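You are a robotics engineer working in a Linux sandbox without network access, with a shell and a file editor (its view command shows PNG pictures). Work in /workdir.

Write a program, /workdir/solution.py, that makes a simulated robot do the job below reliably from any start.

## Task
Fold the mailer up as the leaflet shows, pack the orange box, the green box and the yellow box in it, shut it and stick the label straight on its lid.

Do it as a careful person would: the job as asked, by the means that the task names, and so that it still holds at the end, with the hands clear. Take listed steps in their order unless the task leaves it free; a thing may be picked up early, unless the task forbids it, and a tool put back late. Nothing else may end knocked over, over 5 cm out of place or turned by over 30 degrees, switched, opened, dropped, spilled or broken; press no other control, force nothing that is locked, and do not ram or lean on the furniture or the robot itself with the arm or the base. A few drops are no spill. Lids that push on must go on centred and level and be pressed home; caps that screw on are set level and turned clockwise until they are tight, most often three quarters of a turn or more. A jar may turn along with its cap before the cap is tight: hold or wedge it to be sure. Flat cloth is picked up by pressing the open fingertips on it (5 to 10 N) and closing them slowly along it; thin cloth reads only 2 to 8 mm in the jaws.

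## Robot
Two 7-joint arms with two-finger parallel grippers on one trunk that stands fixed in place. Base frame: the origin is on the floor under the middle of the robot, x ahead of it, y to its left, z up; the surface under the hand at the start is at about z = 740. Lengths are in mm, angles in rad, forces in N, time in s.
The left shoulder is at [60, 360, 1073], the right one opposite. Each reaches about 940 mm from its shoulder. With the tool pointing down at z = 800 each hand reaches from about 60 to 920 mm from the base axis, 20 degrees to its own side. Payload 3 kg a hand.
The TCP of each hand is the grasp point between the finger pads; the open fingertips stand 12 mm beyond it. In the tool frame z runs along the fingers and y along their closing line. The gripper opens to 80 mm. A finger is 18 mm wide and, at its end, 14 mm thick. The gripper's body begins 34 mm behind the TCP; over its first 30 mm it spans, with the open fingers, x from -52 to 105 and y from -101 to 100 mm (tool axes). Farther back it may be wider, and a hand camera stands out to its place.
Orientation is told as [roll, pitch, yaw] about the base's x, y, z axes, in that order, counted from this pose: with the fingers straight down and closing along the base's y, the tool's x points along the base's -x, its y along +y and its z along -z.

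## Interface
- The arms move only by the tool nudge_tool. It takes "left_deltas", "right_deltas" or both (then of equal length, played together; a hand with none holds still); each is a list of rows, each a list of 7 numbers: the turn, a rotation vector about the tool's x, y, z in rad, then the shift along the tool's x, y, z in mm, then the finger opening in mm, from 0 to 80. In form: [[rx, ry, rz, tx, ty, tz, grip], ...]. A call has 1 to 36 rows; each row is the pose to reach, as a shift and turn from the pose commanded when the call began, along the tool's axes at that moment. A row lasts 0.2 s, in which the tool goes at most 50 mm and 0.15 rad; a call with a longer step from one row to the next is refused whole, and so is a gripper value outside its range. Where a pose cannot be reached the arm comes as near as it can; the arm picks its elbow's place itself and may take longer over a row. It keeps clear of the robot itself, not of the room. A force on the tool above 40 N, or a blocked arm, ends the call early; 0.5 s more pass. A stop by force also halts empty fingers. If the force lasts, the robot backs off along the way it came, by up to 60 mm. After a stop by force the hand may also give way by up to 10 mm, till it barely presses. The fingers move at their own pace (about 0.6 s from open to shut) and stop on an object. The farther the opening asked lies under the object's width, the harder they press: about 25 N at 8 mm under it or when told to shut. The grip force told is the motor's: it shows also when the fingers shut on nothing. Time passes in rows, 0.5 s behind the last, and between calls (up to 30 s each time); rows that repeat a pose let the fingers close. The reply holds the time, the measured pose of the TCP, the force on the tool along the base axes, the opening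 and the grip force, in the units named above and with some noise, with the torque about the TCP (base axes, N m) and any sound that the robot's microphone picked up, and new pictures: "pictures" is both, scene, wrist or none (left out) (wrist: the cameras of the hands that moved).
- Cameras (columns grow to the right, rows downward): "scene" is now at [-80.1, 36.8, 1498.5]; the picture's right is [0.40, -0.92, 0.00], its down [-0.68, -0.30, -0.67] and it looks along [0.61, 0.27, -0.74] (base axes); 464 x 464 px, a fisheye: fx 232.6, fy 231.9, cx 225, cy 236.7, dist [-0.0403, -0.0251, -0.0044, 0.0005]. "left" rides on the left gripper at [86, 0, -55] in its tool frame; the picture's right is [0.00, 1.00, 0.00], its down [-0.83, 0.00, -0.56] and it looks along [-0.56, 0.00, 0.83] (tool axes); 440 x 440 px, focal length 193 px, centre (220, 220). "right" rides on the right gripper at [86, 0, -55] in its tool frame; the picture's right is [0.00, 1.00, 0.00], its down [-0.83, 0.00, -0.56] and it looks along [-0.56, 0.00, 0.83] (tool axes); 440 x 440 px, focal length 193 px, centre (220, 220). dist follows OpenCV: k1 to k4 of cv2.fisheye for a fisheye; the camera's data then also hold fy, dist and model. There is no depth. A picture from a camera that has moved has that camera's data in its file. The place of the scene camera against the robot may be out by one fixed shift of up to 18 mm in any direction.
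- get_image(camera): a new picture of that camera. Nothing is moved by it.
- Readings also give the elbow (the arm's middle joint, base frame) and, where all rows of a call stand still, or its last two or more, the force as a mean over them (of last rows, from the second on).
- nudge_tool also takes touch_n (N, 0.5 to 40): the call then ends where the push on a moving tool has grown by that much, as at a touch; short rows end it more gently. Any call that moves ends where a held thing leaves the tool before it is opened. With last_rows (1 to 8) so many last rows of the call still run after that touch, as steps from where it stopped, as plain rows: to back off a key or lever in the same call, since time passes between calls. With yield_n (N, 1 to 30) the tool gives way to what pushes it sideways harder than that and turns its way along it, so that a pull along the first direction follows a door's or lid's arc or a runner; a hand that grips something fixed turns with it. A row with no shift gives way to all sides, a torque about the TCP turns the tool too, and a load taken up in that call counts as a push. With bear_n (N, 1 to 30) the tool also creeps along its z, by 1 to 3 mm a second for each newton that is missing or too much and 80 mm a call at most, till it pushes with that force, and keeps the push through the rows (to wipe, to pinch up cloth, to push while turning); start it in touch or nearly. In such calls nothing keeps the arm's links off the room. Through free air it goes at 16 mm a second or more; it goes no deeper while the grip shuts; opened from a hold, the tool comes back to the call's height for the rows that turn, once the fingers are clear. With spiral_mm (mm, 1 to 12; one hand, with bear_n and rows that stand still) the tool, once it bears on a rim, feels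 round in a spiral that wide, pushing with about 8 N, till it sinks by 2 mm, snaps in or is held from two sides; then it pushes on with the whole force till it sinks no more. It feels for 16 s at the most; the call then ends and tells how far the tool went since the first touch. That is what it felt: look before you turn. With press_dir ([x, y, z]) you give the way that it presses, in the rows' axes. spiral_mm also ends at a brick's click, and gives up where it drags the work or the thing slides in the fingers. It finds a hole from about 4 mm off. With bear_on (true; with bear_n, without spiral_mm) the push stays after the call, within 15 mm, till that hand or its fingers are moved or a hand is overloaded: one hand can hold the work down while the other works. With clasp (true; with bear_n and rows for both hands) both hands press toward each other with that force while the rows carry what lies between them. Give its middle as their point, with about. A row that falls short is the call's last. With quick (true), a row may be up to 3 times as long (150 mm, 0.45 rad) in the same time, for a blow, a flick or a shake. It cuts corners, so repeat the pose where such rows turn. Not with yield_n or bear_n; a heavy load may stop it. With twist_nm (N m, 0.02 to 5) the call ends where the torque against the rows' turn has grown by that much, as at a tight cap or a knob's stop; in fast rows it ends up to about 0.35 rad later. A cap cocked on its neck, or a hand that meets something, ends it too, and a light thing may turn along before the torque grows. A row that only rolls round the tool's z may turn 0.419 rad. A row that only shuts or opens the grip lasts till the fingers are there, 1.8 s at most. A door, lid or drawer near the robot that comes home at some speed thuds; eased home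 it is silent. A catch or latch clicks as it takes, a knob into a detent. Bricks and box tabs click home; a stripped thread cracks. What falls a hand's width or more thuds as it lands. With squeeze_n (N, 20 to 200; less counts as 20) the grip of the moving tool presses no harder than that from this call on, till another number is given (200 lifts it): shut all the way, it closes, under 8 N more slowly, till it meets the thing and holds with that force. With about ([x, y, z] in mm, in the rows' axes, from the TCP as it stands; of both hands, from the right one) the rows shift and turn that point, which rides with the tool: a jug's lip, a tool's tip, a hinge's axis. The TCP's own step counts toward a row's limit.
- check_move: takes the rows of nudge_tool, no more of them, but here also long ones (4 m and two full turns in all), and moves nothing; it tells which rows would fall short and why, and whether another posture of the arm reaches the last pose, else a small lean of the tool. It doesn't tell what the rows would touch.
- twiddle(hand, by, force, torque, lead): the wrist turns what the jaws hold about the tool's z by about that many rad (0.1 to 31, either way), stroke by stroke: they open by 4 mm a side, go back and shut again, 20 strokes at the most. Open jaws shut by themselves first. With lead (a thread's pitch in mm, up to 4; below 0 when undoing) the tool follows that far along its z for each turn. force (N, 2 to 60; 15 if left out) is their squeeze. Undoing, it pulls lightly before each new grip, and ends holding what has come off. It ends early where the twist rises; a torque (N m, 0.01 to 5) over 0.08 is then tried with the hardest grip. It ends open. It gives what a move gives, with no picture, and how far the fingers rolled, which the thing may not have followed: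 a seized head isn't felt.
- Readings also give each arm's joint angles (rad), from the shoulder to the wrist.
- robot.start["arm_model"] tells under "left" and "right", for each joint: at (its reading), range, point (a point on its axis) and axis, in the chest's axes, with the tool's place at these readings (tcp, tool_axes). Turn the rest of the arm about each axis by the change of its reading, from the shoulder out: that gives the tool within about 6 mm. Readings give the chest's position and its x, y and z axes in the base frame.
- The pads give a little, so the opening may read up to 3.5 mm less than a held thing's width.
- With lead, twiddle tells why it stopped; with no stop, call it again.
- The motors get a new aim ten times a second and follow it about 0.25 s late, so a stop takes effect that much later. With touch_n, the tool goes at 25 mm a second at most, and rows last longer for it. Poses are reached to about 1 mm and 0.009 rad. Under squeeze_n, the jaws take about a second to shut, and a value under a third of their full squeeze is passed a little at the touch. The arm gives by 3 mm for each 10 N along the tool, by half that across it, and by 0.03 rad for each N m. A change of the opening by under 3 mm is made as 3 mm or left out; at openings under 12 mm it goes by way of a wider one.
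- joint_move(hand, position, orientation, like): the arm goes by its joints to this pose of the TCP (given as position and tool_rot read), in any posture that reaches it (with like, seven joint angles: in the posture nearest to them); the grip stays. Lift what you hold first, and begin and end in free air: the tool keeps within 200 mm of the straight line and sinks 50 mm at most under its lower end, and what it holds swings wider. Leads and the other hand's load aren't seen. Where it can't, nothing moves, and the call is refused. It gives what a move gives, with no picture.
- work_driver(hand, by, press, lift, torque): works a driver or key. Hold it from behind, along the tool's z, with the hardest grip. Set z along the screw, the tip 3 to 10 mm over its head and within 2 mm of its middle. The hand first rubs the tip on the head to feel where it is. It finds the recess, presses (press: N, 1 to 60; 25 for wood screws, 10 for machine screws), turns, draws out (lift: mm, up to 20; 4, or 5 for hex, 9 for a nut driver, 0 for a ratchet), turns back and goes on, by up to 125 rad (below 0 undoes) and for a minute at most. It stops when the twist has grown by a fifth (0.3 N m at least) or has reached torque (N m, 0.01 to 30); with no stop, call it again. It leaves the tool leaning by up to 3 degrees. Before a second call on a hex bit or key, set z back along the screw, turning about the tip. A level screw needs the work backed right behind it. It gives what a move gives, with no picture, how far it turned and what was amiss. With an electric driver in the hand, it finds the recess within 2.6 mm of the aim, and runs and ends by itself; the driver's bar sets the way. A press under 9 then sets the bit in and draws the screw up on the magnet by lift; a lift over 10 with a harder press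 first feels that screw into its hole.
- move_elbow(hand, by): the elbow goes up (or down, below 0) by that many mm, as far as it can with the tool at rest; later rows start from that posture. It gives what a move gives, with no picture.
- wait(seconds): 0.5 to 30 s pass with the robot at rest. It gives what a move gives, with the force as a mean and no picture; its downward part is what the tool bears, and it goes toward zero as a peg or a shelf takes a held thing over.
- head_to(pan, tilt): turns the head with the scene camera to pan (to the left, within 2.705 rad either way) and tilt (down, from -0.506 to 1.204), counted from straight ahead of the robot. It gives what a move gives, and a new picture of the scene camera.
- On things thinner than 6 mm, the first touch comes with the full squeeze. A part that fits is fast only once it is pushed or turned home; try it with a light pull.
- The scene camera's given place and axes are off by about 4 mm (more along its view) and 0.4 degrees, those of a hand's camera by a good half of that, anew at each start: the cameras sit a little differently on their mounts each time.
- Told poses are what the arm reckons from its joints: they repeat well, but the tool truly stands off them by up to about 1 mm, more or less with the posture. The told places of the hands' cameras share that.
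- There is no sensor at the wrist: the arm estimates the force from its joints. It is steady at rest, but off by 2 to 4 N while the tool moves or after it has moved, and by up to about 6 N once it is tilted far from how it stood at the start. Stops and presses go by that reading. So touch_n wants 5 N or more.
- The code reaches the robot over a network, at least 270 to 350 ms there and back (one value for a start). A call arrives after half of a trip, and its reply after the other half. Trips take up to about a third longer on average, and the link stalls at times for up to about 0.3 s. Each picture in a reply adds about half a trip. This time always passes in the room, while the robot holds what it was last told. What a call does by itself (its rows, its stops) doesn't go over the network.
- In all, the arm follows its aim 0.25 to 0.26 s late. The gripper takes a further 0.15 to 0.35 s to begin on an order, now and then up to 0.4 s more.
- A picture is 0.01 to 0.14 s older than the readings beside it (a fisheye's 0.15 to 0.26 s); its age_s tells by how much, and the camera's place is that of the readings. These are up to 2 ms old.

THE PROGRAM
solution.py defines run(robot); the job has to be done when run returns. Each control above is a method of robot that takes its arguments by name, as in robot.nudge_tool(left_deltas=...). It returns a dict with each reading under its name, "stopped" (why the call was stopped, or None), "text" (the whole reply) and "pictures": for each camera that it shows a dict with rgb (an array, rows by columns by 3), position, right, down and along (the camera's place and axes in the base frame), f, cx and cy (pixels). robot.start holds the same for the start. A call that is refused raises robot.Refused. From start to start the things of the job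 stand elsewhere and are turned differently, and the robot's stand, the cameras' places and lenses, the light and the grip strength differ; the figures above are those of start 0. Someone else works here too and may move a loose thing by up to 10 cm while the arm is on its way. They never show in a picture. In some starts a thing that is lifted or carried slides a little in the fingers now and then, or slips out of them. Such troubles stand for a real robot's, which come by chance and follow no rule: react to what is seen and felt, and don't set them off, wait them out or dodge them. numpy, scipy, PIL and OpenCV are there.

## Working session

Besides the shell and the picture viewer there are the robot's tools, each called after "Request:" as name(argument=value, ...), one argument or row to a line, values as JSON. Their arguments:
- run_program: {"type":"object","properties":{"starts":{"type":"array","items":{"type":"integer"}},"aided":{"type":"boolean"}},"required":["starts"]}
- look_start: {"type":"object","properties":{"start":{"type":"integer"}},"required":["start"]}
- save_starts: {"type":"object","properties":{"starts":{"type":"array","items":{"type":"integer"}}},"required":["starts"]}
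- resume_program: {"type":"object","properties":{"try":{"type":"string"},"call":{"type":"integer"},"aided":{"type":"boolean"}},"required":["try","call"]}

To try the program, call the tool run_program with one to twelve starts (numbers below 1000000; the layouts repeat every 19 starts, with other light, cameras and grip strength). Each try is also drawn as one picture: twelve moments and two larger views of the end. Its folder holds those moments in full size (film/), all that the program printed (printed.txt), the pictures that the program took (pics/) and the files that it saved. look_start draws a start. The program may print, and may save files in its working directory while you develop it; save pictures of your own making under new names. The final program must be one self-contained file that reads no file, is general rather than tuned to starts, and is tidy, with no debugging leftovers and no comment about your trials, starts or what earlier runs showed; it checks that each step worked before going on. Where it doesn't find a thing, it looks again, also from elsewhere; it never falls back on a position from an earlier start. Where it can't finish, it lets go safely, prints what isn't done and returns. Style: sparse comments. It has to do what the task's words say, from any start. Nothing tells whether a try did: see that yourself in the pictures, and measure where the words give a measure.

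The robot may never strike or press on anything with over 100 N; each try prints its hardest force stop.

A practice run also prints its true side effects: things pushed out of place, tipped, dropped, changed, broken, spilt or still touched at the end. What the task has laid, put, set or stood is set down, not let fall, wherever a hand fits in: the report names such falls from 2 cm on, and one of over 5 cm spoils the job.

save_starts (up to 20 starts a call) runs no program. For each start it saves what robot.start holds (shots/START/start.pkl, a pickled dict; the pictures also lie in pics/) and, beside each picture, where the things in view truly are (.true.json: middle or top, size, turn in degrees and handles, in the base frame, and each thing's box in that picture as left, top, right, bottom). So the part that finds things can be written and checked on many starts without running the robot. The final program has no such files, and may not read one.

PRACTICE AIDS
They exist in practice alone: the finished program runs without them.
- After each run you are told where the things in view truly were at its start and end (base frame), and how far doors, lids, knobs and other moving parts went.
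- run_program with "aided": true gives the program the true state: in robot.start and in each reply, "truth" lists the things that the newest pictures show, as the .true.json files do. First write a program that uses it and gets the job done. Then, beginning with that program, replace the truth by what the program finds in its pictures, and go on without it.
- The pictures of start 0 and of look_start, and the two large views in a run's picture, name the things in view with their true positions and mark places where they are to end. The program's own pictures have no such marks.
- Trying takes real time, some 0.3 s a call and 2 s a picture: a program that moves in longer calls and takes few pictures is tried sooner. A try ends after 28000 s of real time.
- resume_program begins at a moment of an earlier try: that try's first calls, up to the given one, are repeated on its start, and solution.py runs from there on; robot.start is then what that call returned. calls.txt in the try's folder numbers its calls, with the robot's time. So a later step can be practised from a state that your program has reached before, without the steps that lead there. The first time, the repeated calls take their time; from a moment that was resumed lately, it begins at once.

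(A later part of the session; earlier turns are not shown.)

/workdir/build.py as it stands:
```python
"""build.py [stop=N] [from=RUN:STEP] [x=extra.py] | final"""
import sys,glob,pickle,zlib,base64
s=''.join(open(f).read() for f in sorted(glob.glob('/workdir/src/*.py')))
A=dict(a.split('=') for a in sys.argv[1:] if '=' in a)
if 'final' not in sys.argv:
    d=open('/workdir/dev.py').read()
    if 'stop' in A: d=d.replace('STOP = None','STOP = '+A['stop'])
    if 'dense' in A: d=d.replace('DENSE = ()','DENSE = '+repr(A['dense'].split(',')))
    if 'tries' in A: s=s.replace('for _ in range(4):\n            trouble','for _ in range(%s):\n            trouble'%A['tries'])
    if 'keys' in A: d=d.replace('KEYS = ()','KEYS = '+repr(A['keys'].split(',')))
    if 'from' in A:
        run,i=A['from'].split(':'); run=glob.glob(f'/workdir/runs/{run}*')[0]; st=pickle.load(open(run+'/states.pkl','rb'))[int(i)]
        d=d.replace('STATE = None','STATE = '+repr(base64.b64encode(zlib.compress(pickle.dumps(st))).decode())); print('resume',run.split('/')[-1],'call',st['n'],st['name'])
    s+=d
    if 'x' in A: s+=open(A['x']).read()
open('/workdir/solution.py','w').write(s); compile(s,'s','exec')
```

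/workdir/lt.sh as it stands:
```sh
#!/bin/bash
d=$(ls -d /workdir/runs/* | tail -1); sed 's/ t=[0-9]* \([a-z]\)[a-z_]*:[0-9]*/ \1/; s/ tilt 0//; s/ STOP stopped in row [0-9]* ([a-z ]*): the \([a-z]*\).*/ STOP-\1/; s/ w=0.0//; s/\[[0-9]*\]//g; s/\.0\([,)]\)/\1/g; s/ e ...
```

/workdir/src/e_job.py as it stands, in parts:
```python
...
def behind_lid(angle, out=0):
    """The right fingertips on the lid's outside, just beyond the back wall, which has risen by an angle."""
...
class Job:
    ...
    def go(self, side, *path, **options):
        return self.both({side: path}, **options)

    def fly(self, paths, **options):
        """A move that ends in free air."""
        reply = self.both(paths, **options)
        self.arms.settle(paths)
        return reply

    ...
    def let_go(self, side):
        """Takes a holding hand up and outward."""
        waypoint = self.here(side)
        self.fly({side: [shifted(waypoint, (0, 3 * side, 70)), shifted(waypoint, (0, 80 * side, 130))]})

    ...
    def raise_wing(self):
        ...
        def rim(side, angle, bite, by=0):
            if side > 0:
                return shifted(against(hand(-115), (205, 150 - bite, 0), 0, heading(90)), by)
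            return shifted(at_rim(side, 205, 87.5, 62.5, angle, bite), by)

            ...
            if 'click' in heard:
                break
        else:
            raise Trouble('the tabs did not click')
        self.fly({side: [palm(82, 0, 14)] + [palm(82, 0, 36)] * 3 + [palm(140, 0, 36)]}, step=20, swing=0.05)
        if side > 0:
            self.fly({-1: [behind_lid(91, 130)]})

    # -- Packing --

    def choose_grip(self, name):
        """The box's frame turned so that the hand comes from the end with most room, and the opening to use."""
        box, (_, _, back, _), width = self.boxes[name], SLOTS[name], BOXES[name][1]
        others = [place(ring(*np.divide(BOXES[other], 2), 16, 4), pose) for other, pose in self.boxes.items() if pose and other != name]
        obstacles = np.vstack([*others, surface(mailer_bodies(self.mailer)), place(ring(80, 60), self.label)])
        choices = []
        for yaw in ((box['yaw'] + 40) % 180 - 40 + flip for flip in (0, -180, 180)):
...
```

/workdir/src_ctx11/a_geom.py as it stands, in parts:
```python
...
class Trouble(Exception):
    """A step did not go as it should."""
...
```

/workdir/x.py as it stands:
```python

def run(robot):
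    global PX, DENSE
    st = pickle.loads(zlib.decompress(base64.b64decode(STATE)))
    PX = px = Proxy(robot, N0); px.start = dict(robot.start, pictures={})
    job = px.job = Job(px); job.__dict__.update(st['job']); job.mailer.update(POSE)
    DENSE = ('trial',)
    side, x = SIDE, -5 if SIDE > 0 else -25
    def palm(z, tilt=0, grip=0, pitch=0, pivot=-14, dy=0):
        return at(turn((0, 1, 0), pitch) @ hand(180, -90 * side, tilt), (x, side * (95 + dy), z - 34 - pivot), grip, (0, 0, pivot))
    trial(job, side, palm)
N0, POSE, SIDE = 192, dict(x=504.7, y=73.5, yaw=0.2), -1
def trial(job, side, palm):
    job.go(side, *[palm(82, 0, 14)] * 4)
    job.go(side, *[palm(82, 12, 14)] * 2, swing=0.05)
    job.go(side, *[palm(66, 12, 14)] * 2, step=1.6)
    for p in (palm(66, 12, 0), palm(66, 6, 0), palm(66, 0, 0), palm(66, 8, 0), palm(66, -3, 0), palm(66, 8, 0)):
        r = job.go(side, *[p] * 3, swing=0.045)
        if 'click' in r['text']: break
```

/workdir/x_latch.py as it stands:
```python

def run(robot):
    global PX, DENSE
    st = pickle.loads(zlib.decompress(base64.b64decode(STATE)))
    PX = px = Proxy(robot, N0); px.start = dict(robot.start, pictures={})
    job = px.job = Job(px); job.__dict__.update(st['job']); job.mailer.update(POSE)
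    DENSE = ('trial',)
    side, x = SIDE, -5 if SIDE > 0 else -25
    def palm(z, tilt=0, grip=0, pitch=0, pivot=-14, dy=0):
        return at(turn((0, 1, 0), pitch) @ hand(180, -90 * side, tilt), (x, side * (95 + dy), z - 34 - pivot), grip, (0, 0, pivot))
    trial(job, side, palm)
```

Request:
resume_program(
  try="077_start1",
  call=192,
  aided=true,
)

```text
start 1: the program ran to its end; ended at 693 s after 9 calls; force stops 0; side effects: sk box right side is still touched; sk box right inner is still touched; sk box left side is still touched; sk box left roll is still touched; sk box right roll is still touched; picture: runs/081_start1/film.png
truly, at the start (base frame, mm): mailer middle [483.0, 99.0, 741.0], turned -61.0 degrees; orange box middle [537.0, -299.0, 756.0], turned -84.0 degrees; mailer inside top [486.0, 101.0, 743.0], turned -61.0 degrees; green box middle [621.0, -295.0, 756.0], turned -91.0 degrees; yellow box middle [705.0, -290.0, 756.0], turned -85.0 degrees; label middle [591.0, 443.0, 815.0], turned -96.0 degrees; mailer back wall middle [568.0, 147.0, 741.0], turned to -0.0 degrees (shut 90.0, open 0.0); mailer left back ear middle [507.0, 254.0, 741.0], turned to 0.0 degrees (shut 90.0, open 0.0); mailer lid middle [652.0, 195.0, 741.0], turned to -0.0 degrees (shut 90.0, open 0.0); mailer left lid wing middle [597.0, 294.0, 741.0], turned to 0.0 degrees (shut 90.0, open 0.0); service kit board middle [622.0, -295.0, 744.0], turned -87.0 degrees; mailer left outer wall middle [417.0, 217.0, 741.0], turned to 0.0 degrees (shut 90.0, open 0.0); mailer right back ear middle [627.0, 40.0, 741.0], turned to 0.0 degrees (shut 90.0, open 0.0); mailer right lid wing middle [708.0, 95.0, 741.0], turned to 0.0 degrees (shut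 90.0, open 0.0); mailer left wall top middle [397.0, 252.0, 741.0], turned to 0.0 degrees (shut 90.0, open 0.0); mailer tuck flap middle [733.0, 240.0, 741.0], turned to -0.0 degrees (shut 90.0, open 0.0)
truly, at the end (base frame, mm): mailer middle [506.0, 72.0, 741.0], turned -90.0 degrees; orange box middle [537.0, -299.0, 756.0], turned -84.0 degrees; green box middle [621.0, -295.0, 756.0], turned -91.0 degrees; yellow box middle [705.0, -290.0, 756.0], turned -85.0 degrees; label middle [591.0, 443.0, 815.0], turned -96.0 degrees; mailer right front ear middle [472.0, -23.0, 777.0], turned to 90.0 degrees (shut 90.0, open 0.0); mailer left wall top middle [505.0, 167.0, 815.0], turned to 78.6 degrees (shut 90.0, open 0.0); mailer right inner wall middle [506.0, -19.0, 781.0], turned to 109.6 degrees (shut 90.0, open 0.0); mailer right outer wall middle [506.0, -26.0, 778.0], turned to 90.3 degrees (shut 90.0, open 0.0); mailer right wall top middle [506.0, -22.0, 816.0], turned to 70.5 degrees (shut 90.0, open 0.0); mailer left outer wall middle [505.0, 170.0, 778.0], turned to 90.3 degrees (shut 90.0, open 0.0); mailer left inner wall middle [505.0, 163.0, 780.0], turned to 100.8 degrees (shut 90.0, open 0.0); mailer left front ear middle [471.0, 167.0, 777.0], turned to 90.2 degrees (shut 90.0, open 0.0); mailer left lid wing middle [566.0, 187.0, 875.0], turned to 1.0 degrees (shut 90.0, open 0.0); mailer front wall middle [444.0, 72.0, 778.0], turned to 90.1 degrees (shut 90.0, open 0.0); mailer right lid wing middle [569.0, -42.0, 875.0], turned to -2.3 degrees (shut 90.0, open 0.0)
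truly, parts that move: mailer back wall turns from 90 (shut) to 0 (open) degrees: -0 at the start, -0 to 89.6 on the way, 89.6 at the end; mailer left back ear turns from 90 (shut) to 0 (open) degrees: 0 at the start, 0 to 0 on the way, 0 at the end; mailer lid turns from 90 (shut) to 0 (open) degrees: -0 at the start, -0 to -0 on the way, -0 at the end; mailer left lid wing turns from 90 (shut) to 0 (open) degrees: 0 at the start, 0 to 1 on the way, 1 at the end; mailer left outer wall turns from 90 (shut) to 0 (open) degrees: 0 at the start, 0 to 90.3 on the way, 90.3 at the end; mailer right back ear turns from 90 (shut) to 0 (open) degrees: 0 at the start, 0 to 0 on the way, 0 at the end; mailer right lid wing turns from 90 (shut) to 0 (open) degrees: 0 at the start, -2.3 to 0 on the way, -2.3 at the end; mailer left wall top turns from 90 (shut) to 0 (open) degrees: 0 at the start, 0 to 78.7 on the way, 78.6 at the end
```

```bash
cd /workdir && ./lt.sh 200
```

```text
193 t lF=-1,2,13 r e=-0,2.3,0.8 w=14.2 g=3 | T (505,73,0) rO=90.3 rT=45.6 rI=125.3
194 t lF=0,-0,14 r e=0.3,2.5,1.4 w=14.9 g=6 rF=-1,4,-0 | T (505,71,0) rO=90.4 rT=51.6 rI=124.0
195 t lF=1,-0,12 r e=0.5,2.3,10.7 w=15.1 g=6 rF=-5,-4,26 | T (505,71,0) B=89.6 rO=90.3 rT=62.0 rI=115.0
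196 t lF=2,-0,12 r e=1,1.3,10.8 w=11.9 g=42 rF=-8,-9,28 | T (505,71,0) rO=90.3 rT=65.5 rI=114.3
197 t lF=1,0,12 r e=1.1,-0.7,11.6 w=10.1 g=33 rF=-9,-11,27 | T (505,72,0) rO=90.3 rT=62.6 rI=117.2
198 t lF=2,1,12 r e=1.2,-2,11.8 w=8.8 g=29 rF=-9,-13,28 | T (505,72,0) rO=90.3 rT=60.7 rI=119.0
199 t lF=2,1,12 r e=1.4,0.1,11.2 w=10.1 g=43 rF=-5,-11,24 | T (505,72,0) rO=90.3 rT=68.8 rI=111.2
200 t lF=1,1,12 r e=1.5,-2.5,11.8 w=8.8 g=43 rF=-7,-15,29 | T (505,72,0) rO=90.3 rT=60.1 rI=119.5
201 t lF=1,2,12 r e=1.8,0.5,11.0 w=10.1 g=43 rF=-4,-9,23 | T (506,72,0) rO=90.3 rT=70.5 rI=109.6
```

```bash
cd /workdir && cat > x1.py <<'EOF'
N0, POSE, SIDE = 192, dict(x=504.7, y=73.5, yaw=0.2), -1
def trial(job, side, palm):
    job.go(side, *[palm(82, 0, 12)] * 4)
    job.go(side, *[palm(67, 0, 12)] * 2, step=1.6)
    for p in (palm(67, 0, 0), palm(67, 6, 0), palm(67, 11, 0), palm(67, 16, 0), palm(67, 20, 0)):
        r = job.go(side, *[p] * 3, swing=0.045)
        if 'click' in r['text']: break
    job.go(side, palm(82, 0, 12), step=3, swing=0.06)
EOF
cat x_latch.py x1.py > x.py; python3 build.py from=077_start1:10 x=x.py keys=rO,rT,rI,B
```

```text
resume 077_start1 call 160 fold and lock the right wall
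```

Request:
resume_program(
  try="077_start1",
  call=192,
  aided=true,
)

```text
start 1: the program ran to its end; ended at 692 s after 10 calls; force stops 0; side effects: sk box right side is still touched; sk box right inner is still touched; sk box left side is still touched; sk box left roll is still touched; picture: runs/082_start1/film.png
truly, at the start (base frame, mm): mailer middle [483.0, 99.0, 741.0], turned -61.0 degrees; orange box middle [537.0, -299.0, 756.0], turned -84.0 degrees; mailer inside top [486.0, 101.0, 743.0], turned -61.0 degrees; green box middle [621.0, -295.0, 756.0], turned -91.0 degrees; yellow box middle [705.0, -290.0, 756.0], turned -85.0 degrees; label middle [591.0, 443.0, 815.0], turned -96.0 degrees; mailer back wall middle [568.0, 147.0, 741.0], turned to -0.0 degrees (shut 90.0, open 0.0); mailer left back ear middle [507.0, 254.0, 741.0], turned to 0.0 degrees (shut 90.0, open 0.0); mailer lid middle [652.0, 195.0, 741.0], turned to -0.0 degrees (shut 90.0, open 0.0); mailer left lid wing middle [597.0, 294.0, 741.0], turned to 0.0 degrees (shut 90.0, open 0.0); service kit board middle [622.0, -295.0, 744.0], turned -87.0 degrees; mailer left outer wall middle [417.0, 217.0, 741.0], turned to 0.0 degrees (shut 90.0, open 0.0); mailer right back ear middle [627.0, 40.0, 741.0], turned to 0.0 degrees (shut 90.0, open 0.0); mailer right lid wing middle [708.0, 95.0, 741.0], turned to 0.0 degrees (shut 90.0, open 0.0); mailer left wall top middle [397.0, 252.0, 741.0], turned to 0.0 degrees (shut 90.0, open 0.0); mailer tuck flap middle [733.0, 240.0, 741.0], turned to -0.0 degrees (shut 90.0, open 0.0)
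truly, at the end (base frame, mm): mailer middle [505.0, 71.0, 744.0], turned -90.0 degrees; orange box middle [537.0, -299.0, 756.0], turned -84.0 degrees; mailer inside top [509.0, 72.0, 745.0], turned -90.0 degrees; green box middle [621.0, -295.0, 756.0], turned -91.0 degrees; yellow box middle [705.0, -290.0, 756.0], turned -85.0 degrees; label middle [591.0, 443.0, 815.0], turned -96.0 degrees; mailer right front ear middle [471.0, -23.0, 781.0], turned to 89.9 degrees (shut 90.0, open 0.0); mailer left wall top middle [505.0, 167.0, 815.0], turned to 78.5 degrees (shut 90.0, open 0.0); mailer right inner wall middle [504.0, -18.0, 786.0], turned to 117.9 degrees (shut 90.0, open 0.0); mailer right outer wall middle [504.0, -26.0, 782.0], turned to 90.3 degrees (shut 90.0, open 0.0); mailer right wall top middle [504.0, -22.0, 820.0], turned to 58.4 degrees (shut 90.0, open 0.0); mailer left outer wall middle [505.0, 170.0, 778.0], turned to 90.3 degrees (shut 90.0, open 0.0); mailer left inner wall middle [505.0, 163.0, 780.0], turned to 100.9 degrees (shut 90.0, open 0.0); mailer left front ear middle [471.0, 167.0, 777.0], turned to 90.2 degrees (shut 90.0, open 0.0); mailer left lid wing middle [567.0, 188.0, 874.0], turned to 1.0 degrees (shut 90.0, open 0.0); mailer front wall middle [443.0, 72.0, 780.0], turned to 90.1 degrees (shut 90.0, open 0.0)
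truly, parts that move: mailer back wall turns from 90 (shut) to 0 (open) degrees: -0 at the start, -0 to 89.6 on the way, 89.6 at the end; mailer left back ear turns from 90 (shut) to 0 (open) degrees: 0 at the start, 0 to 0 on the way, 0 at the end; mailer lid turns from 90 (shut) to 0 (open) degrees: -0 at the start, -0 to -0 on the way, -0 at the end; mailer left lid wing turns from 90 (shut) to 0 (open) degrees: 0 at the start, 0 to 1 on the way, 1 at the end; mailer left outer wall turns from 90 (shut) to 0 (open) degrees: 0 at the start, 0 to 90.3 on the way, 90.3 at the end; mailer right back ear turns from 90 (shut) to 0 (open) degrees: 0 at the start, 0 to 0 on the way, 0 at the end; mailer right lid wing turns from 90 (shut) to 0 (open) degrees: 0 at the start, -2.3 to 0 on the way, -2.3 at the end; mailer left wall top turns from 90 (shut) to 0 (open) degrees: 0 at the start, 0 to 78.7 on the way, 78.5 at the end
```

```bash
cd /workdir && ./lt.sh 200
```

```text
193 t lF=-0,2,13 r w=13.1 g=6 | T (505,73,0) rO=90.4 rT=47.2 rI=125.1
194 t lF=1,2,12 r e=0.8,1.8,11.2 w=13.1 g=6 rF=-6,-6,27 | T (505,73,0) rO=90.3 rT=54.1 rI=119.7
195 t lF=2,2,12 r e=1.3,-0.2,11.0 w=8.8 g=27 rF=-5,-10,27 | T (505,74,0) rO=90.4 rT=59.7 rI=119.9
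196 t lF=2,2,12 r e=1.4,1.3,10.5 w=9.5 g=43 rF=-6,-9,24 | T (505,74,0) rO=90.3 rT=64.5 rI=115.3
197 t lF=1,2,12 r e=1.5,3.1,9.8 w=11.0 g=43 rF=-2,-2,20 | T (505,74,0) B=89.6 rO=90.3 rT=68.5 rI=111.5
198 t lF=2,2,12 r e=1.5,4.5,9.1 w=12.8 g=43 rF=-4,-4,21 | T (505,74,0) rO=90.3 rT=70.0 rI=110.1
199 t lF=2,2,12 r e=1.7,5.6,8.2 w=14.0 g=43 rF=-1,-2,18 | T (505,74,0) B=89.6 rO=90.3 rT=70.1 rI=109.9
200 t r w=11.3 g=2 STOP-held | T (504,73,0) tilt 1 rO=90.3 rT=59.4 rI=117.7
201 t l | T (504,73,0) tilt 1 rO=90.3 rT=59.3 rI=117.7
202 t r w=11.5 | T (505,72,0) tilt 1 rO=90.3 rT=58.5 rI=117.9
```

```bash
cd /workdir && for d in $(grep -l "click" runs/0[3-7]*/log.txt); do echo "## $d"; grep -B7 -A2 "click" $d/log.txt | cut -c1-190 | head -22; done 2>/dev/null | head -120
```

```text
## runs/040_start0/log.txt
## runs/046_start0/log.txt
## runs/047_start0/log.txt
## runs/048_start0/log.txt
## runs/050_start0/log.txt
## runs/065_start2/log.txt
## runs/066_start0/log.txt
## runs/066_start17/log.txt
## runs/066_start2/log.txt
## runs/066_start9/log.txt
## runs/068_start1/log.txt
## runs/068_start4/log.txt
## runs/068_start5/log.txt
## runs/071_start1/log.txt
## runs/072_start3/log.txt
## runs/072_start6/log.txt
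## runs/077_start1/log.txt
```

```bash
cd /workdir && grep -B14 -A2 "click" runs/046_start0/log.txt | cut -c1-170 | head -30; for d in 065_start2 066_start0 066_start17 066_start2 066_start9 068_start1 068_start4 068_start5 072_start3 072_start6 072_start1; do echo "$d: $(grep -E 'latch_wall|^== (8|10)' runs/$d/log.txt | awk '/^==/{printf "| "; next} /click/{printf "CLICK "; next} {printf "."}')"; done
```

```text
t=357 l(-9,92,91) e(1.0,-0.3,6.6) F(1,0,19) w0 r(-25,-94,50) e(1.1,-2.4,2.2) F(-2,-2,4) w9  
     F=88.6 M=([507.0, 59.0, 741.0], -90.0, 0) lBE=95.8 lFE=91.6 lI=83.0 lO=51.9 lT=35.6 rFE=89.6 rI=110.0 rO=90.0 rT=70.1 rW=104.1
t=359 l(-9,92,91) e(0.9,0.2,6.5) F(1,1,20) w0 r(-25,-94,51) e(0.9,1.3,2.4) F(0,8,0) w10  
     B=86.3 F=88.6 M=([507.0, 59.0, 742.0], -90.0, 0) lFE=89.6 lI=83.1 lO=51.6 lT=35.6 rFE=89.7 rI=104.0 rO=90.1 rT=76.3 rW=109.8
t=361 l(-9,92,91) e(1.0,0.1,6.5) F(1,1,20) w0 r(-25,-95,50) e(1.2,-5.1,2.0) F(-1,-6,8) w10  
     B=86.3 F=88.7 M=([507.0, 59.0, 741.0], -90.0, 0) lBE=93.2 lFE=88.0 lI=83.1 lO=51.4 lT=35.6 rFE=89.6 rI=111.5 rO=90.0 rT=68.5 rW=98.7
t=363 l(-9,92,91) e(0.9,0.2,6.6) F(0,1,20) w0 r(-25,-95,50) e(1.2,1.0,1.8) F(1,8,1) w10  
     B=86.3 F=88.7 M=([507.0, 59.0, 742.0], -90.0, 0) lFE=87.1 lI=83.1 lO=51.2 lT=35.6 rFE=89.7 rI=101.8 rO=90.2 rT=78.5 rW=110.1
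t=364 l(-9,92,91) e(0.9,0.1,6.6) F(1,1,20) w0 r(-25,-95,50) e(1.3,-5.2,1.9) F(-2,-6,7) w10  
     B=86.3 F=88.7 M=([507.0, 59.0, 741.0], -90.0, 0) lBE=92.1 lFE=86.4 lI=83.2 lO=51.1 lT=35.6 rFE=89.6 rI=110.5 rO=90.0 rT=69.6 rW=98.7
t=367 l(-9,92,91) e(0.9,0.3,6.6) F(1,1,19) w0 r(-25,-95,50) e(1.1,1.0,1.6) F(1,7,1) w10  
     B=86.3 F=88.7 M=([507.0, 59.0, 742.0], -90.0, 0) lFE=86.1 lI=83.2 lO=51.0 lT=35.6 rFE=89.8 rI=100.7 rO=90.2 rT=79.6 rW=110.4
t=368 l(-9,92,91) e(0.9,0.2,6.6) F(0,1,19) w0 r(-25,-95,49) e(1.0,-5.4,1.0) F(-1,-5,4) w10  ['heard: click, click']
     B=86.3 F=88.7 M=([507.0, 58.0, 741.0], -90.0, 0) lBE=91.6 lFE=85.9 lI=83.2 lO=50.9 lT=35.6 rFE=89.6 rI=100.9 rO=89.7 rT=79.4 rW=98.3
t=370 l(-9,92,91) e(0.9,0.3,6.5) F(1,1,19) w0 r(-25,-95,49) e(1.0,-2.7,0.9) F(-1,-2,2) w9  
065_start2: | .......CLICK ..| ................................CLICK 
066_start0: | .....CLICK ..| ................................CLICK .CLICK ..
066_start17: | ......CLICK ..| ................................CLICK ................................CLICK ................................CLICK CLICK 
066_start2: | ...CLICK ..| ....CLICK ..
066_start9: | ...........CLICK ..| ................................CLICK ...
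068_start1: | ................................CLICK ................................CLICK CLICK 
068_start4: | .......CLICK ..| ...............CLICK ..
068_start5: | ......CLICK ..| ..........CLICK ..
072_start3: | .....CLICK .....| 
072_start6: | ........CLICK ...| .....................................CLICK ...CLICK ..
072_start1: | .........
```

```bash
cd /workdir && cat > x1.py <<'EOF'
N0, POSE, SIDE = 192, dict(x=504.7, y=73.5, yaw=0.2), -1
def trial(job, side, palm):
    job.go(side, *[palm(82, 0, 14)] * 4)
    job.go(side, *[palm(82, 16, 14)] * 2, swing=0.05)
    for tilt in (16, 18, 20, 22, 24):
        r = job.go(side, *[palm(64.5, tilt, 14)] * 2, step=1.6)
        if 'click' in r['text']: break
        r = job.go(side, palm(73, tilt, 14), palm(73, tilt + 2, 14), step=3)
        if 'click' in r['text']: break
    job.go(side, palm(76, 10, 30), palm(76, 10, 30), palm(82, 0, 30), palm(120, 0, 30), step=8, swing=0.06)
EOF
cat x_latch.py x1.py > x.py; python3 build.py from=077_start1:10 x=x.py keys=rO,rT,rI,B
```

```text
resume 077_start1 call 160 fold and lock the right wall
```

Request:
resume_program(
  try="077_start1",
  call=192,
  aided=true,
)

```text
start 1: the program ran to its end; ended at 687 s after 6 calls; force stops 0; side effects: sk box left side is still touched; sk box left roll is still touched; picture: runs/083_start1/film.png
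truly, at the start (base frame, mm): mailer middle [483.0, 99.0, 741.0], turned -61.0 degrees; orange box middle [537.0, -299.0, 756.0], turned -84.0 degrees; mailer inside top [486.0, 101.0, 743.0], turned -61.0 degrees; green box middle [621.0, -295.0, 756.0], turned -91.0 degrees; yellow box middle [705.0, -290.0, 756.0], turned -85.0 degrees; label middle [591.0, 443.0, 815.0], turned -96.0 degrees; mailer back wall middle [568.0, 147.0, 741.0], turned to -0.0 degrees (shut 90.0, open 0.0); mailer left back ear middle [507.0, 254.0, 741.0], turned to 0.0 degrees (shut 90.0, open 0.0); mailer lid middle [652.0, 195.0, 741.0], turned to -0.0 degrees (shut 90.0, open 0.0); mailer left lid wing middle [597.0, 294.0, 741.0], turned to 0.0 degrees (shut 90.0, open 0.0); service kit board middle [622.0, -295.0, 744.0], turned -87.0 degrees; mailer left outer wall middle [417.0, 217.0, 741.0], turned to 0.0 degrees (shut 90.0, open 0.0); mailer right back ear middle [627.0, 40.0, 741.0], turned to 0.0 degrees (shut 90.0, open 0.0); mailer right lid wing middle [708.0, 95.0, 741.0], turned to 0.0 degrees (shut 90.0, open 0.0); mailer left wall top middle [397.0, 252.0, 741.0], turned to 0.0 degrees (shut 90.0, open 0.0); mailer tuck flap middle [733.0, 240.0, 741.0], turned to -0.0 degrees (shut 90.0, open 0.0)
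truly, at the end (base frame, mm): mailer middle [505.0, 71.0, 741.0], turned -90.0 degrees; orange box middle [537.0, -299.0, 756.0], turned -84.0 degrees; mailer inside top [509.0, 71.0, 743.0], turned -90.0 degrees; green box middle [621.0, -295.0, 756.0], turned -91.0 degrees; yellow box middle [705.0, -290.0, 756.0], turned -85.0 degrees; label middle [591.0, 443.0, 815.0], turned -96.0 degrees; mailer left wall top middle [505.0, 166.0, 815.0], turned to 78.6 degrees (shut 90.0, open 0.0); mailer right wall top middle [505.0, -25.0, 815.0], turned to 80.1 degrees (shut 90.0, open 0.0); mailer left outer wall middle [505.0, 169.0, 778.0], turned to 89.7 degrees (shut 90.0, open 0.0); mailer left inner wall middle [505.0, 162.0, 780.0], turned to 100.7 degrees (shut 90.0, open 0.0); mailer left front ear middle [471.0, 166.0, 777.0], turned to 89.6 degrees (shut 90.0, open 0.0); mailer right front ear middle [471.0, -25.0, 777.0], turned to 89.6 degrees (shut 90.0, open 0.0); mailer right inner wall middle [505.0, -21.0, 780.0], turned to 99.3 degrees (shut 90.0, open 0.0); mailer right outer wall middle [505.0, -28.0, 778.0], turned to 89.7 degrees (shut 90.0, open 0.0); mailer left lid wing middle [566.0, 185.0, 875.0], turned to 1.0 degrees (shut 90.0, open 0.0); mailer right lid wing middle [568.0, -44.0, 875.0], turned to -2.3 degrees (shut 90.0, open 0.0)
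truly, parts that move: mailer back wall turns from 90 (shut) to 0 (open) degrees: -0 at the start, -0 to 89.6 on the way, 89.6 at the end; mailer left back ear turns from 90 (shut) to 0 (open) degrees: 0 at the start, 0 to 0 on the way, 0 at the end; mailer lid turns from 90 (shut) to 0 (open) degrees: -0 at the start, -0 to -0 on the way, -0 at the end; mailer left lid wing turns from 90 (shut) to 0 (open) degrees: 0 at the start, 0 to 1 on the way, 1 at the end; mailer left outer wall turns from 90 (shut) to 0 (open) degrees: 0 at the start, 0 to 90.3 on the way, 89.7 at the end; mailer right back ear turns from 90 (shut) to 0 (open) degrees: 0 at the start, 0 to 0 on the way, 0 at the end; mailer right lid wing turns from 90 (shut) to 0 (open) degrees: 0 at the start, -2.3 to 0 on the way, -2.3 at the end; mailer left wall top turns from 90 (shut) to 0 (open) degrees: 0 at the start, 0 to 78.7 on the way, 78.6 at the end
```

```bash
cd /workdir && ./lt.sh 200
```

```text
193 t lF=-1,2,13 r e=-0,2.3,0.8 w=14.2 g=3 | T (505,73,0) rO=90.3 rT=45.6 rI=125.3
194 t lF=0,-1,13 r e=-0.1,2.6,1.6 w=15.1 g=7 rF=-1,5,-1 | T (505,71,0) rO=90.4 rT=53.7 rI=123.2
195 t lF=1,-2,12 r e=0.5,2.2,11.0 w=15.5 g=8 rF=-5,-5,28 | T (505,71,0) B=89.6 rO=90.3 rT=68.6 rI=110.1
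196 t lF=1,-2,13 r e=0.7,2.1,2.4 w=14.9 g=6 rF=-0,0,6 | T (505,71,0) B=89.6 rO=90.3 rT=68.5 rI=111.5
197 t lF=1,-1,12 r e=1,2.4,9.5 w=15.5 g=8 rF=-5,-5,25 heard: click, click | T (505,71,0) B=89.6 rO=90.2 rT=80.0 rI=100.3
198 t lF=0,-1,13 r w=30.4 | T (505,71,0) rO=89.7 rT=80.1 rI=99.3
```

```bash
cd /workdir
python3 - <<'EOF'
s=open('src/e_job.py').read()
a=s.index("        if side > 0:\n            self.let_go(-1)\n            self.fly({-1: [behind_lid(68, 130)")
b=s.index("    # -- Packing --")
s=s[:a]+'''        # Tilted, the loose jaws keep the inner wall flat without braking it.
        self.go(side, *[palm(82, 0, 14)] * 4, *[palm(82, 16, 14)] * 2, swing=0.05)
        heard = self.go(side, *[palm(65, 16, 14)] * 2, step=1.6)['text']
        if side > 0:
            # While the back wall leans in, the corner of its ear keeps the wall's top up.
            self.let_go(-1)
            self.fly({-1: [behind_lid(68, 130), behind_lid(68)]})
            heard += self.go(-1, behind_lid(80), behind_lid(91), step=5)['text']
        for tilt in (18, 18, 20, 16, 22, 19, 15, 18):
            if 'click' not in heard:
                heard = self.go(side, *[palm(73, tilt, 14)] * 3, *[palm(64.5, tilt, 14)] * 2, step=1.6)['text']
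        self.fly({side: [palm(76, 10, 30), palm(76, 10, 30), palm(82, 0, 30), palm(140, 0, 30)]}, step=10, swing=0.06)
        if side > 0:
            self.fly({-1: [behind_lid(91, 130)]})
        if 'click' not in heard:
            raise Trouble('the tabs did not click')

'''+s[b:]
open('src/e_job.py','w').write(s)
EOF
python3 build.py from=072_start1:8 stop=11 tries=1 dense=latch_wall keys=B,lO,lT,lI,rO,rT,rI
```

```text
resume 072_start1 call 108 fold and lock the left wall
```

Request:
resume_program(
  try="072_start1",
  call=108,
  aided=true,
)

```text
start 1: the program ran to its end; ended at 545 s after 43 calls; force stops 0; side effects: none; picture: runs/084_start1/film.png
truly, at the start (base frame, mm): mailer middle [483.0, 99.0, 741.0], turned -61.0 degrees; orange box middle [537.0, -299.0, 756.0], turned -84.0 degrees; mailer inside top [486.0, 101.0, 743.0], turned -61.0 degrees; green box middle [621.0, -295.0, 756.0], turned -91.0 degrees; yellow box middle [705.0, -290.0, 756.0], turned -85.0 degrees; label middle [591.0, 443.0, 815.0], turned -96.0 degrees; mailer back wall middle [568.0, 147.0, 741.0], turned to -0.0 degrees (shut 90.0, open 0.0); mailer left back ear middle [507.0, 254.0, 741.0], turned to 0.0 degrees (shut 90.0, open 0.0); mailer lid middle [652.0, 195.0, 741.0], turned to -0.0 degrees (shut 90.0, open 0.0); mailer left lid wing middle [597.0, 294.0, 741.0], turned to 0.0 degrees (shut 90.0, open 0.0); service kit board middle [622.0, -295.0, 744.0], turned -87.0 degrees; mailer left outer wall middle [417.0, 217.0, 741.0], turned to 0.0 degrees (shut 90.0, open 0.0); mailer right back ear middle [627.0, 40.0, 741.0], turned to 0.0 degrees (shut 90.0, open 0.0); mailer right lid wing middle [708.0, 95.0, 741.0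], turned to 0.0 degrees (shut 90.0, open 0.0); mailer left wall top middle [397.0, 252.0, 741.0], turned to 0.0 degrees (shut 90.0, open 0.0); mailer tuck flap middle [733.0, 240.0, 741.0], turned to -0.0 degrees (shut 90.0, open 0.0)
truly, at the end (base frame, mm): mailer middle [451.0, 37.0, 741.0], turned -91.0 degrees; orange box middle [537.0, -299.0, 756.0], turned -84.0 degrees; mailer inside top [455.0, 37.0, 743.0], turned -91.0 degrees; green box middle [621.0, -295.0, 756.0], turned -91.0 degrees; yellow box middle [705.0, -290.0, 756.0], turned -85.0 degrees; label middle [591.0, 443.0, 815.0], turned -96.0 degrees; mailer left lid wing middle [510.0, 151.0, 875.0], turned to 1.1 degrees (shut 90.0, open 0.0); mailer right lid wing middle [491.0, -73.0, 874.0], turned to 36.0 degrees (shut 90.0, open 0.0); mailer tuck flap middle [506.0, 36.0, 967.0], turned to -0.7 degrees (shut 90.0, open 0.0); mailer left wall top middle [452.0, 132.0, 814.0], turned to 91.6 degrees (shut 90.0, open 0.0); mailer lid middle [509.0, 36.0, 874.0], turned to 0.8 degrees (shut 90.0, open 0.0); mailer left outer wall middle [452.0, 136.0, 778.0], turned to 89.6 degrees (shut 90.0, open 0.0); mailer left inner wall middle [452.0, 128.0, 778.0], turned to 87.8 degrees (shut 90.0, open 0.0); mailer right back ear middle [482.0, -59.0, 776.0], turned to 88.5 degrees (shut 90.0, open 0.0); mailer right front ear middle [415.0, -57.0, 777.0], turned to 90.7 degrees (shut 90.0, open 0.0); mailer right inner wall middle [448.0, -177.0, 742.0], turned to 0.8 degrees (shut 90.0, open 0.0)
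truly, parts that move: mailer back wall turns from 90 (shut) to 0 (open) degrees: -0 at the start, -0 to 91 on the way, 91 at the end; mailer left back ear turns from 90 (shut) to 0 (open) degrees: 0 at the start, 0 to 90 on the way, 89.6 at the end; mailer lid turns from 90 (shut) to 0 (open) degrees: -0 at the start, -1 to 1.4 on the way, 0.8 at the end; mailer left lid wing turns from 90 (shut) to 0 (open) degrees: 0 at the start, 0 to 1.3 on the way, 1.1 at the end; mailer left outer wall turns from 90 (shut) to 0 (open) degrees: 0 at the start, 0 to 90.4 on the way, 89.6 at the end; mailer right back ear turns from 90 (shut) to 0 (open) degrees: 0 at the start, 0 to 88.7 on the way, 88.5 at the end; mailer right lid wing turns from 90 (shut) to 0 (open) degrees: 0 at the start, 0 to 38 on the way, 36 at the end; mailer left wall top turns from 90 (shut) to 0 (open) degrees: 0 at the start, -0.6 to 92.2 on the way, 91.6 at the end
Stopped in 8 fold and lock the left wall: the tabs did not click
```

```bash
cd /workdir && grep -A1 -E "latch_wall|SEEN|FAILED|WITHDRAW" $(ls -d runs/* | tail -1)/log.txt | grep -v "^--" | cut -c1-170
```

```text
133 t=471 latch_wall:1101  l[7] e=-0.4,0.1,-1.0 w=8.6 g=43 rF=1,-2,25 
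        T (451.0,30.0,-1.0) tilt 0 lO=90.4 lT=57.0 lI=122.5
134 t=475 latch_wall:1109  l[11] e=-0.3,-2.5,0.2 w=14.6 g=4 lF=-0,-8,0 rF=0,1,26 
        T (451.0,31.0,-1.0) tilt 1 lO=90.4 lT=57.9 lI=121.6 rO=-3.1
135 t=478 latch_wall:1110  l[12] e=0.7,-2.8,11.1 w=14.8 g=6 lF=-6,-1,30 rF=2,1,24 
        T (451.0,31.0,-1.0) tilt 1 lO=90.0 lT=71.4 lI=108.7
137 t=488 latch_wall:1114  lF=-3,2,29 r[26] e=0.3,-1.9,-0.5 w=0.0 
        T (451.0,31.0,-1.0) tilt 1 B=87.9 lO=89.7 lT=81.6 lI=98.7
138 t=492 latch_wall:1115  lF=-4,1,29 r[9] e=0.8,0.8,0.2 w=0.0 
        T (451.0,31.0,-1.0) tilt 2 B=90.8 lO=89.9 lT=83.1 lI=97.2
139 t=496 latch_wall:1118  l[15] e=1.1,-1.0,10.0 w=15.1 g=7 lF=-5,3,26 
        T (451.0,34.0,-1.0) tilt 0 B=90.8 lO=90.3 lT=84.8 lI=95.6
140 t=500 latch_wall:1118  l[15] e=1.2,-0.9,9.7 w=15.1 g=7 lF=-5,3,27 
        T (451.0,34.0,-1.0) tilt 0 B=90.8 lO=90.3 lT=87.4 lI=92.9
141 t=505 latch_wall:1118  l[15] e=0.7,-0.2,9.0 w=15.7 g=9 lF=-7,6,27 
        T (450.0,35.0,-1.0) tilt 0 B=90.8 lO=90.3 lT=89.7 lI=90.7
142 t=509 latch_wall:1118  l[15] e=0.7,-0.3,9.3 w=15.7 g=9 lF=-6,5,28 
        T (451.0,33.0,-1.0) tilt 2 B=90.9 lO=89.9 lT=90.4 lI=90.0
143 t=513 latch_wall:1118  l[15] e=0.8,-0.1,8.3 w=16.4 g=14 lF=-8,7,27 
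        T (450.0,36.0,-1.0) tilt 0 B=90.9 lO=90.3 lT=90.9 lI=89.5
144 t=517 latch_wall:1118  l[15] e=0.7,0.3,8.6 w=16.4 g=14 lF=-8,5,26 
        T (451.0,35.0,-1.0) tilt 1 B=90.9 lO=89.9 lT=91.1 lI=89.3
145 t=521 latch_wall:1118  l[15] e=0.3,0.0,9.2 w=15.8 g=11 lF=-7,6,28 
        T (451.0,32.0,0.0) tilt 3 B=91.0 lO=89.7 lT=91.6 lI=88.7
146 t=526 latch_wall:1118  l[15] e=0.7,-0.4,8.9 w=15.7 g=10 lF=-7,5,26 
        T (451.0,34.0,-1.0) tilt 1 B=91.0 lO=90.2 lT=92.2 lI=88.1
147 t=530 latch_wall:1119  l[13] e=0.4,0.3,-0.6 w=29.7 
        T (451.0,37.0,-1.0) tilt 0 B=91.0 lO=89.6 lT=91.6 lI=87.8
148 t=531 latch_wall:1121  r[3] e=-0.0,1.8,0.3 w=0.0 
        T (451.0,37.0,-1.0) tilt 0 B=91.0 lO=89.6 lT=91.6 lI=87.8
   WITHDRAW the tabs did not click attempt:1319 <lambda>:1363 fold_wall:1045 latch_wall:1123
149 t=535 withdraw:756  l[13] e=-0.3,0.6,-0.1 w=29.7 
   SEEN (450.2,35.8,-0.7) true (451.0,37.0,-1.0) tilt 0 ov=0.95 F=92/? B=92/? lFE=83/? lBE=81/? lO=88/90 lT=69/92 lI=103/88 rFE=90/91 rBE=92/88 rW=34/36 cpu 1.1
   WITHDRAW the tabs did not click run:1486 <lambda>:1337 attempt:1327 attempt:1319 <lambda>:1363 fold_wall:1045 latch_wall:1123
FAILED fold and lock the left wall the tabs did not click
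```

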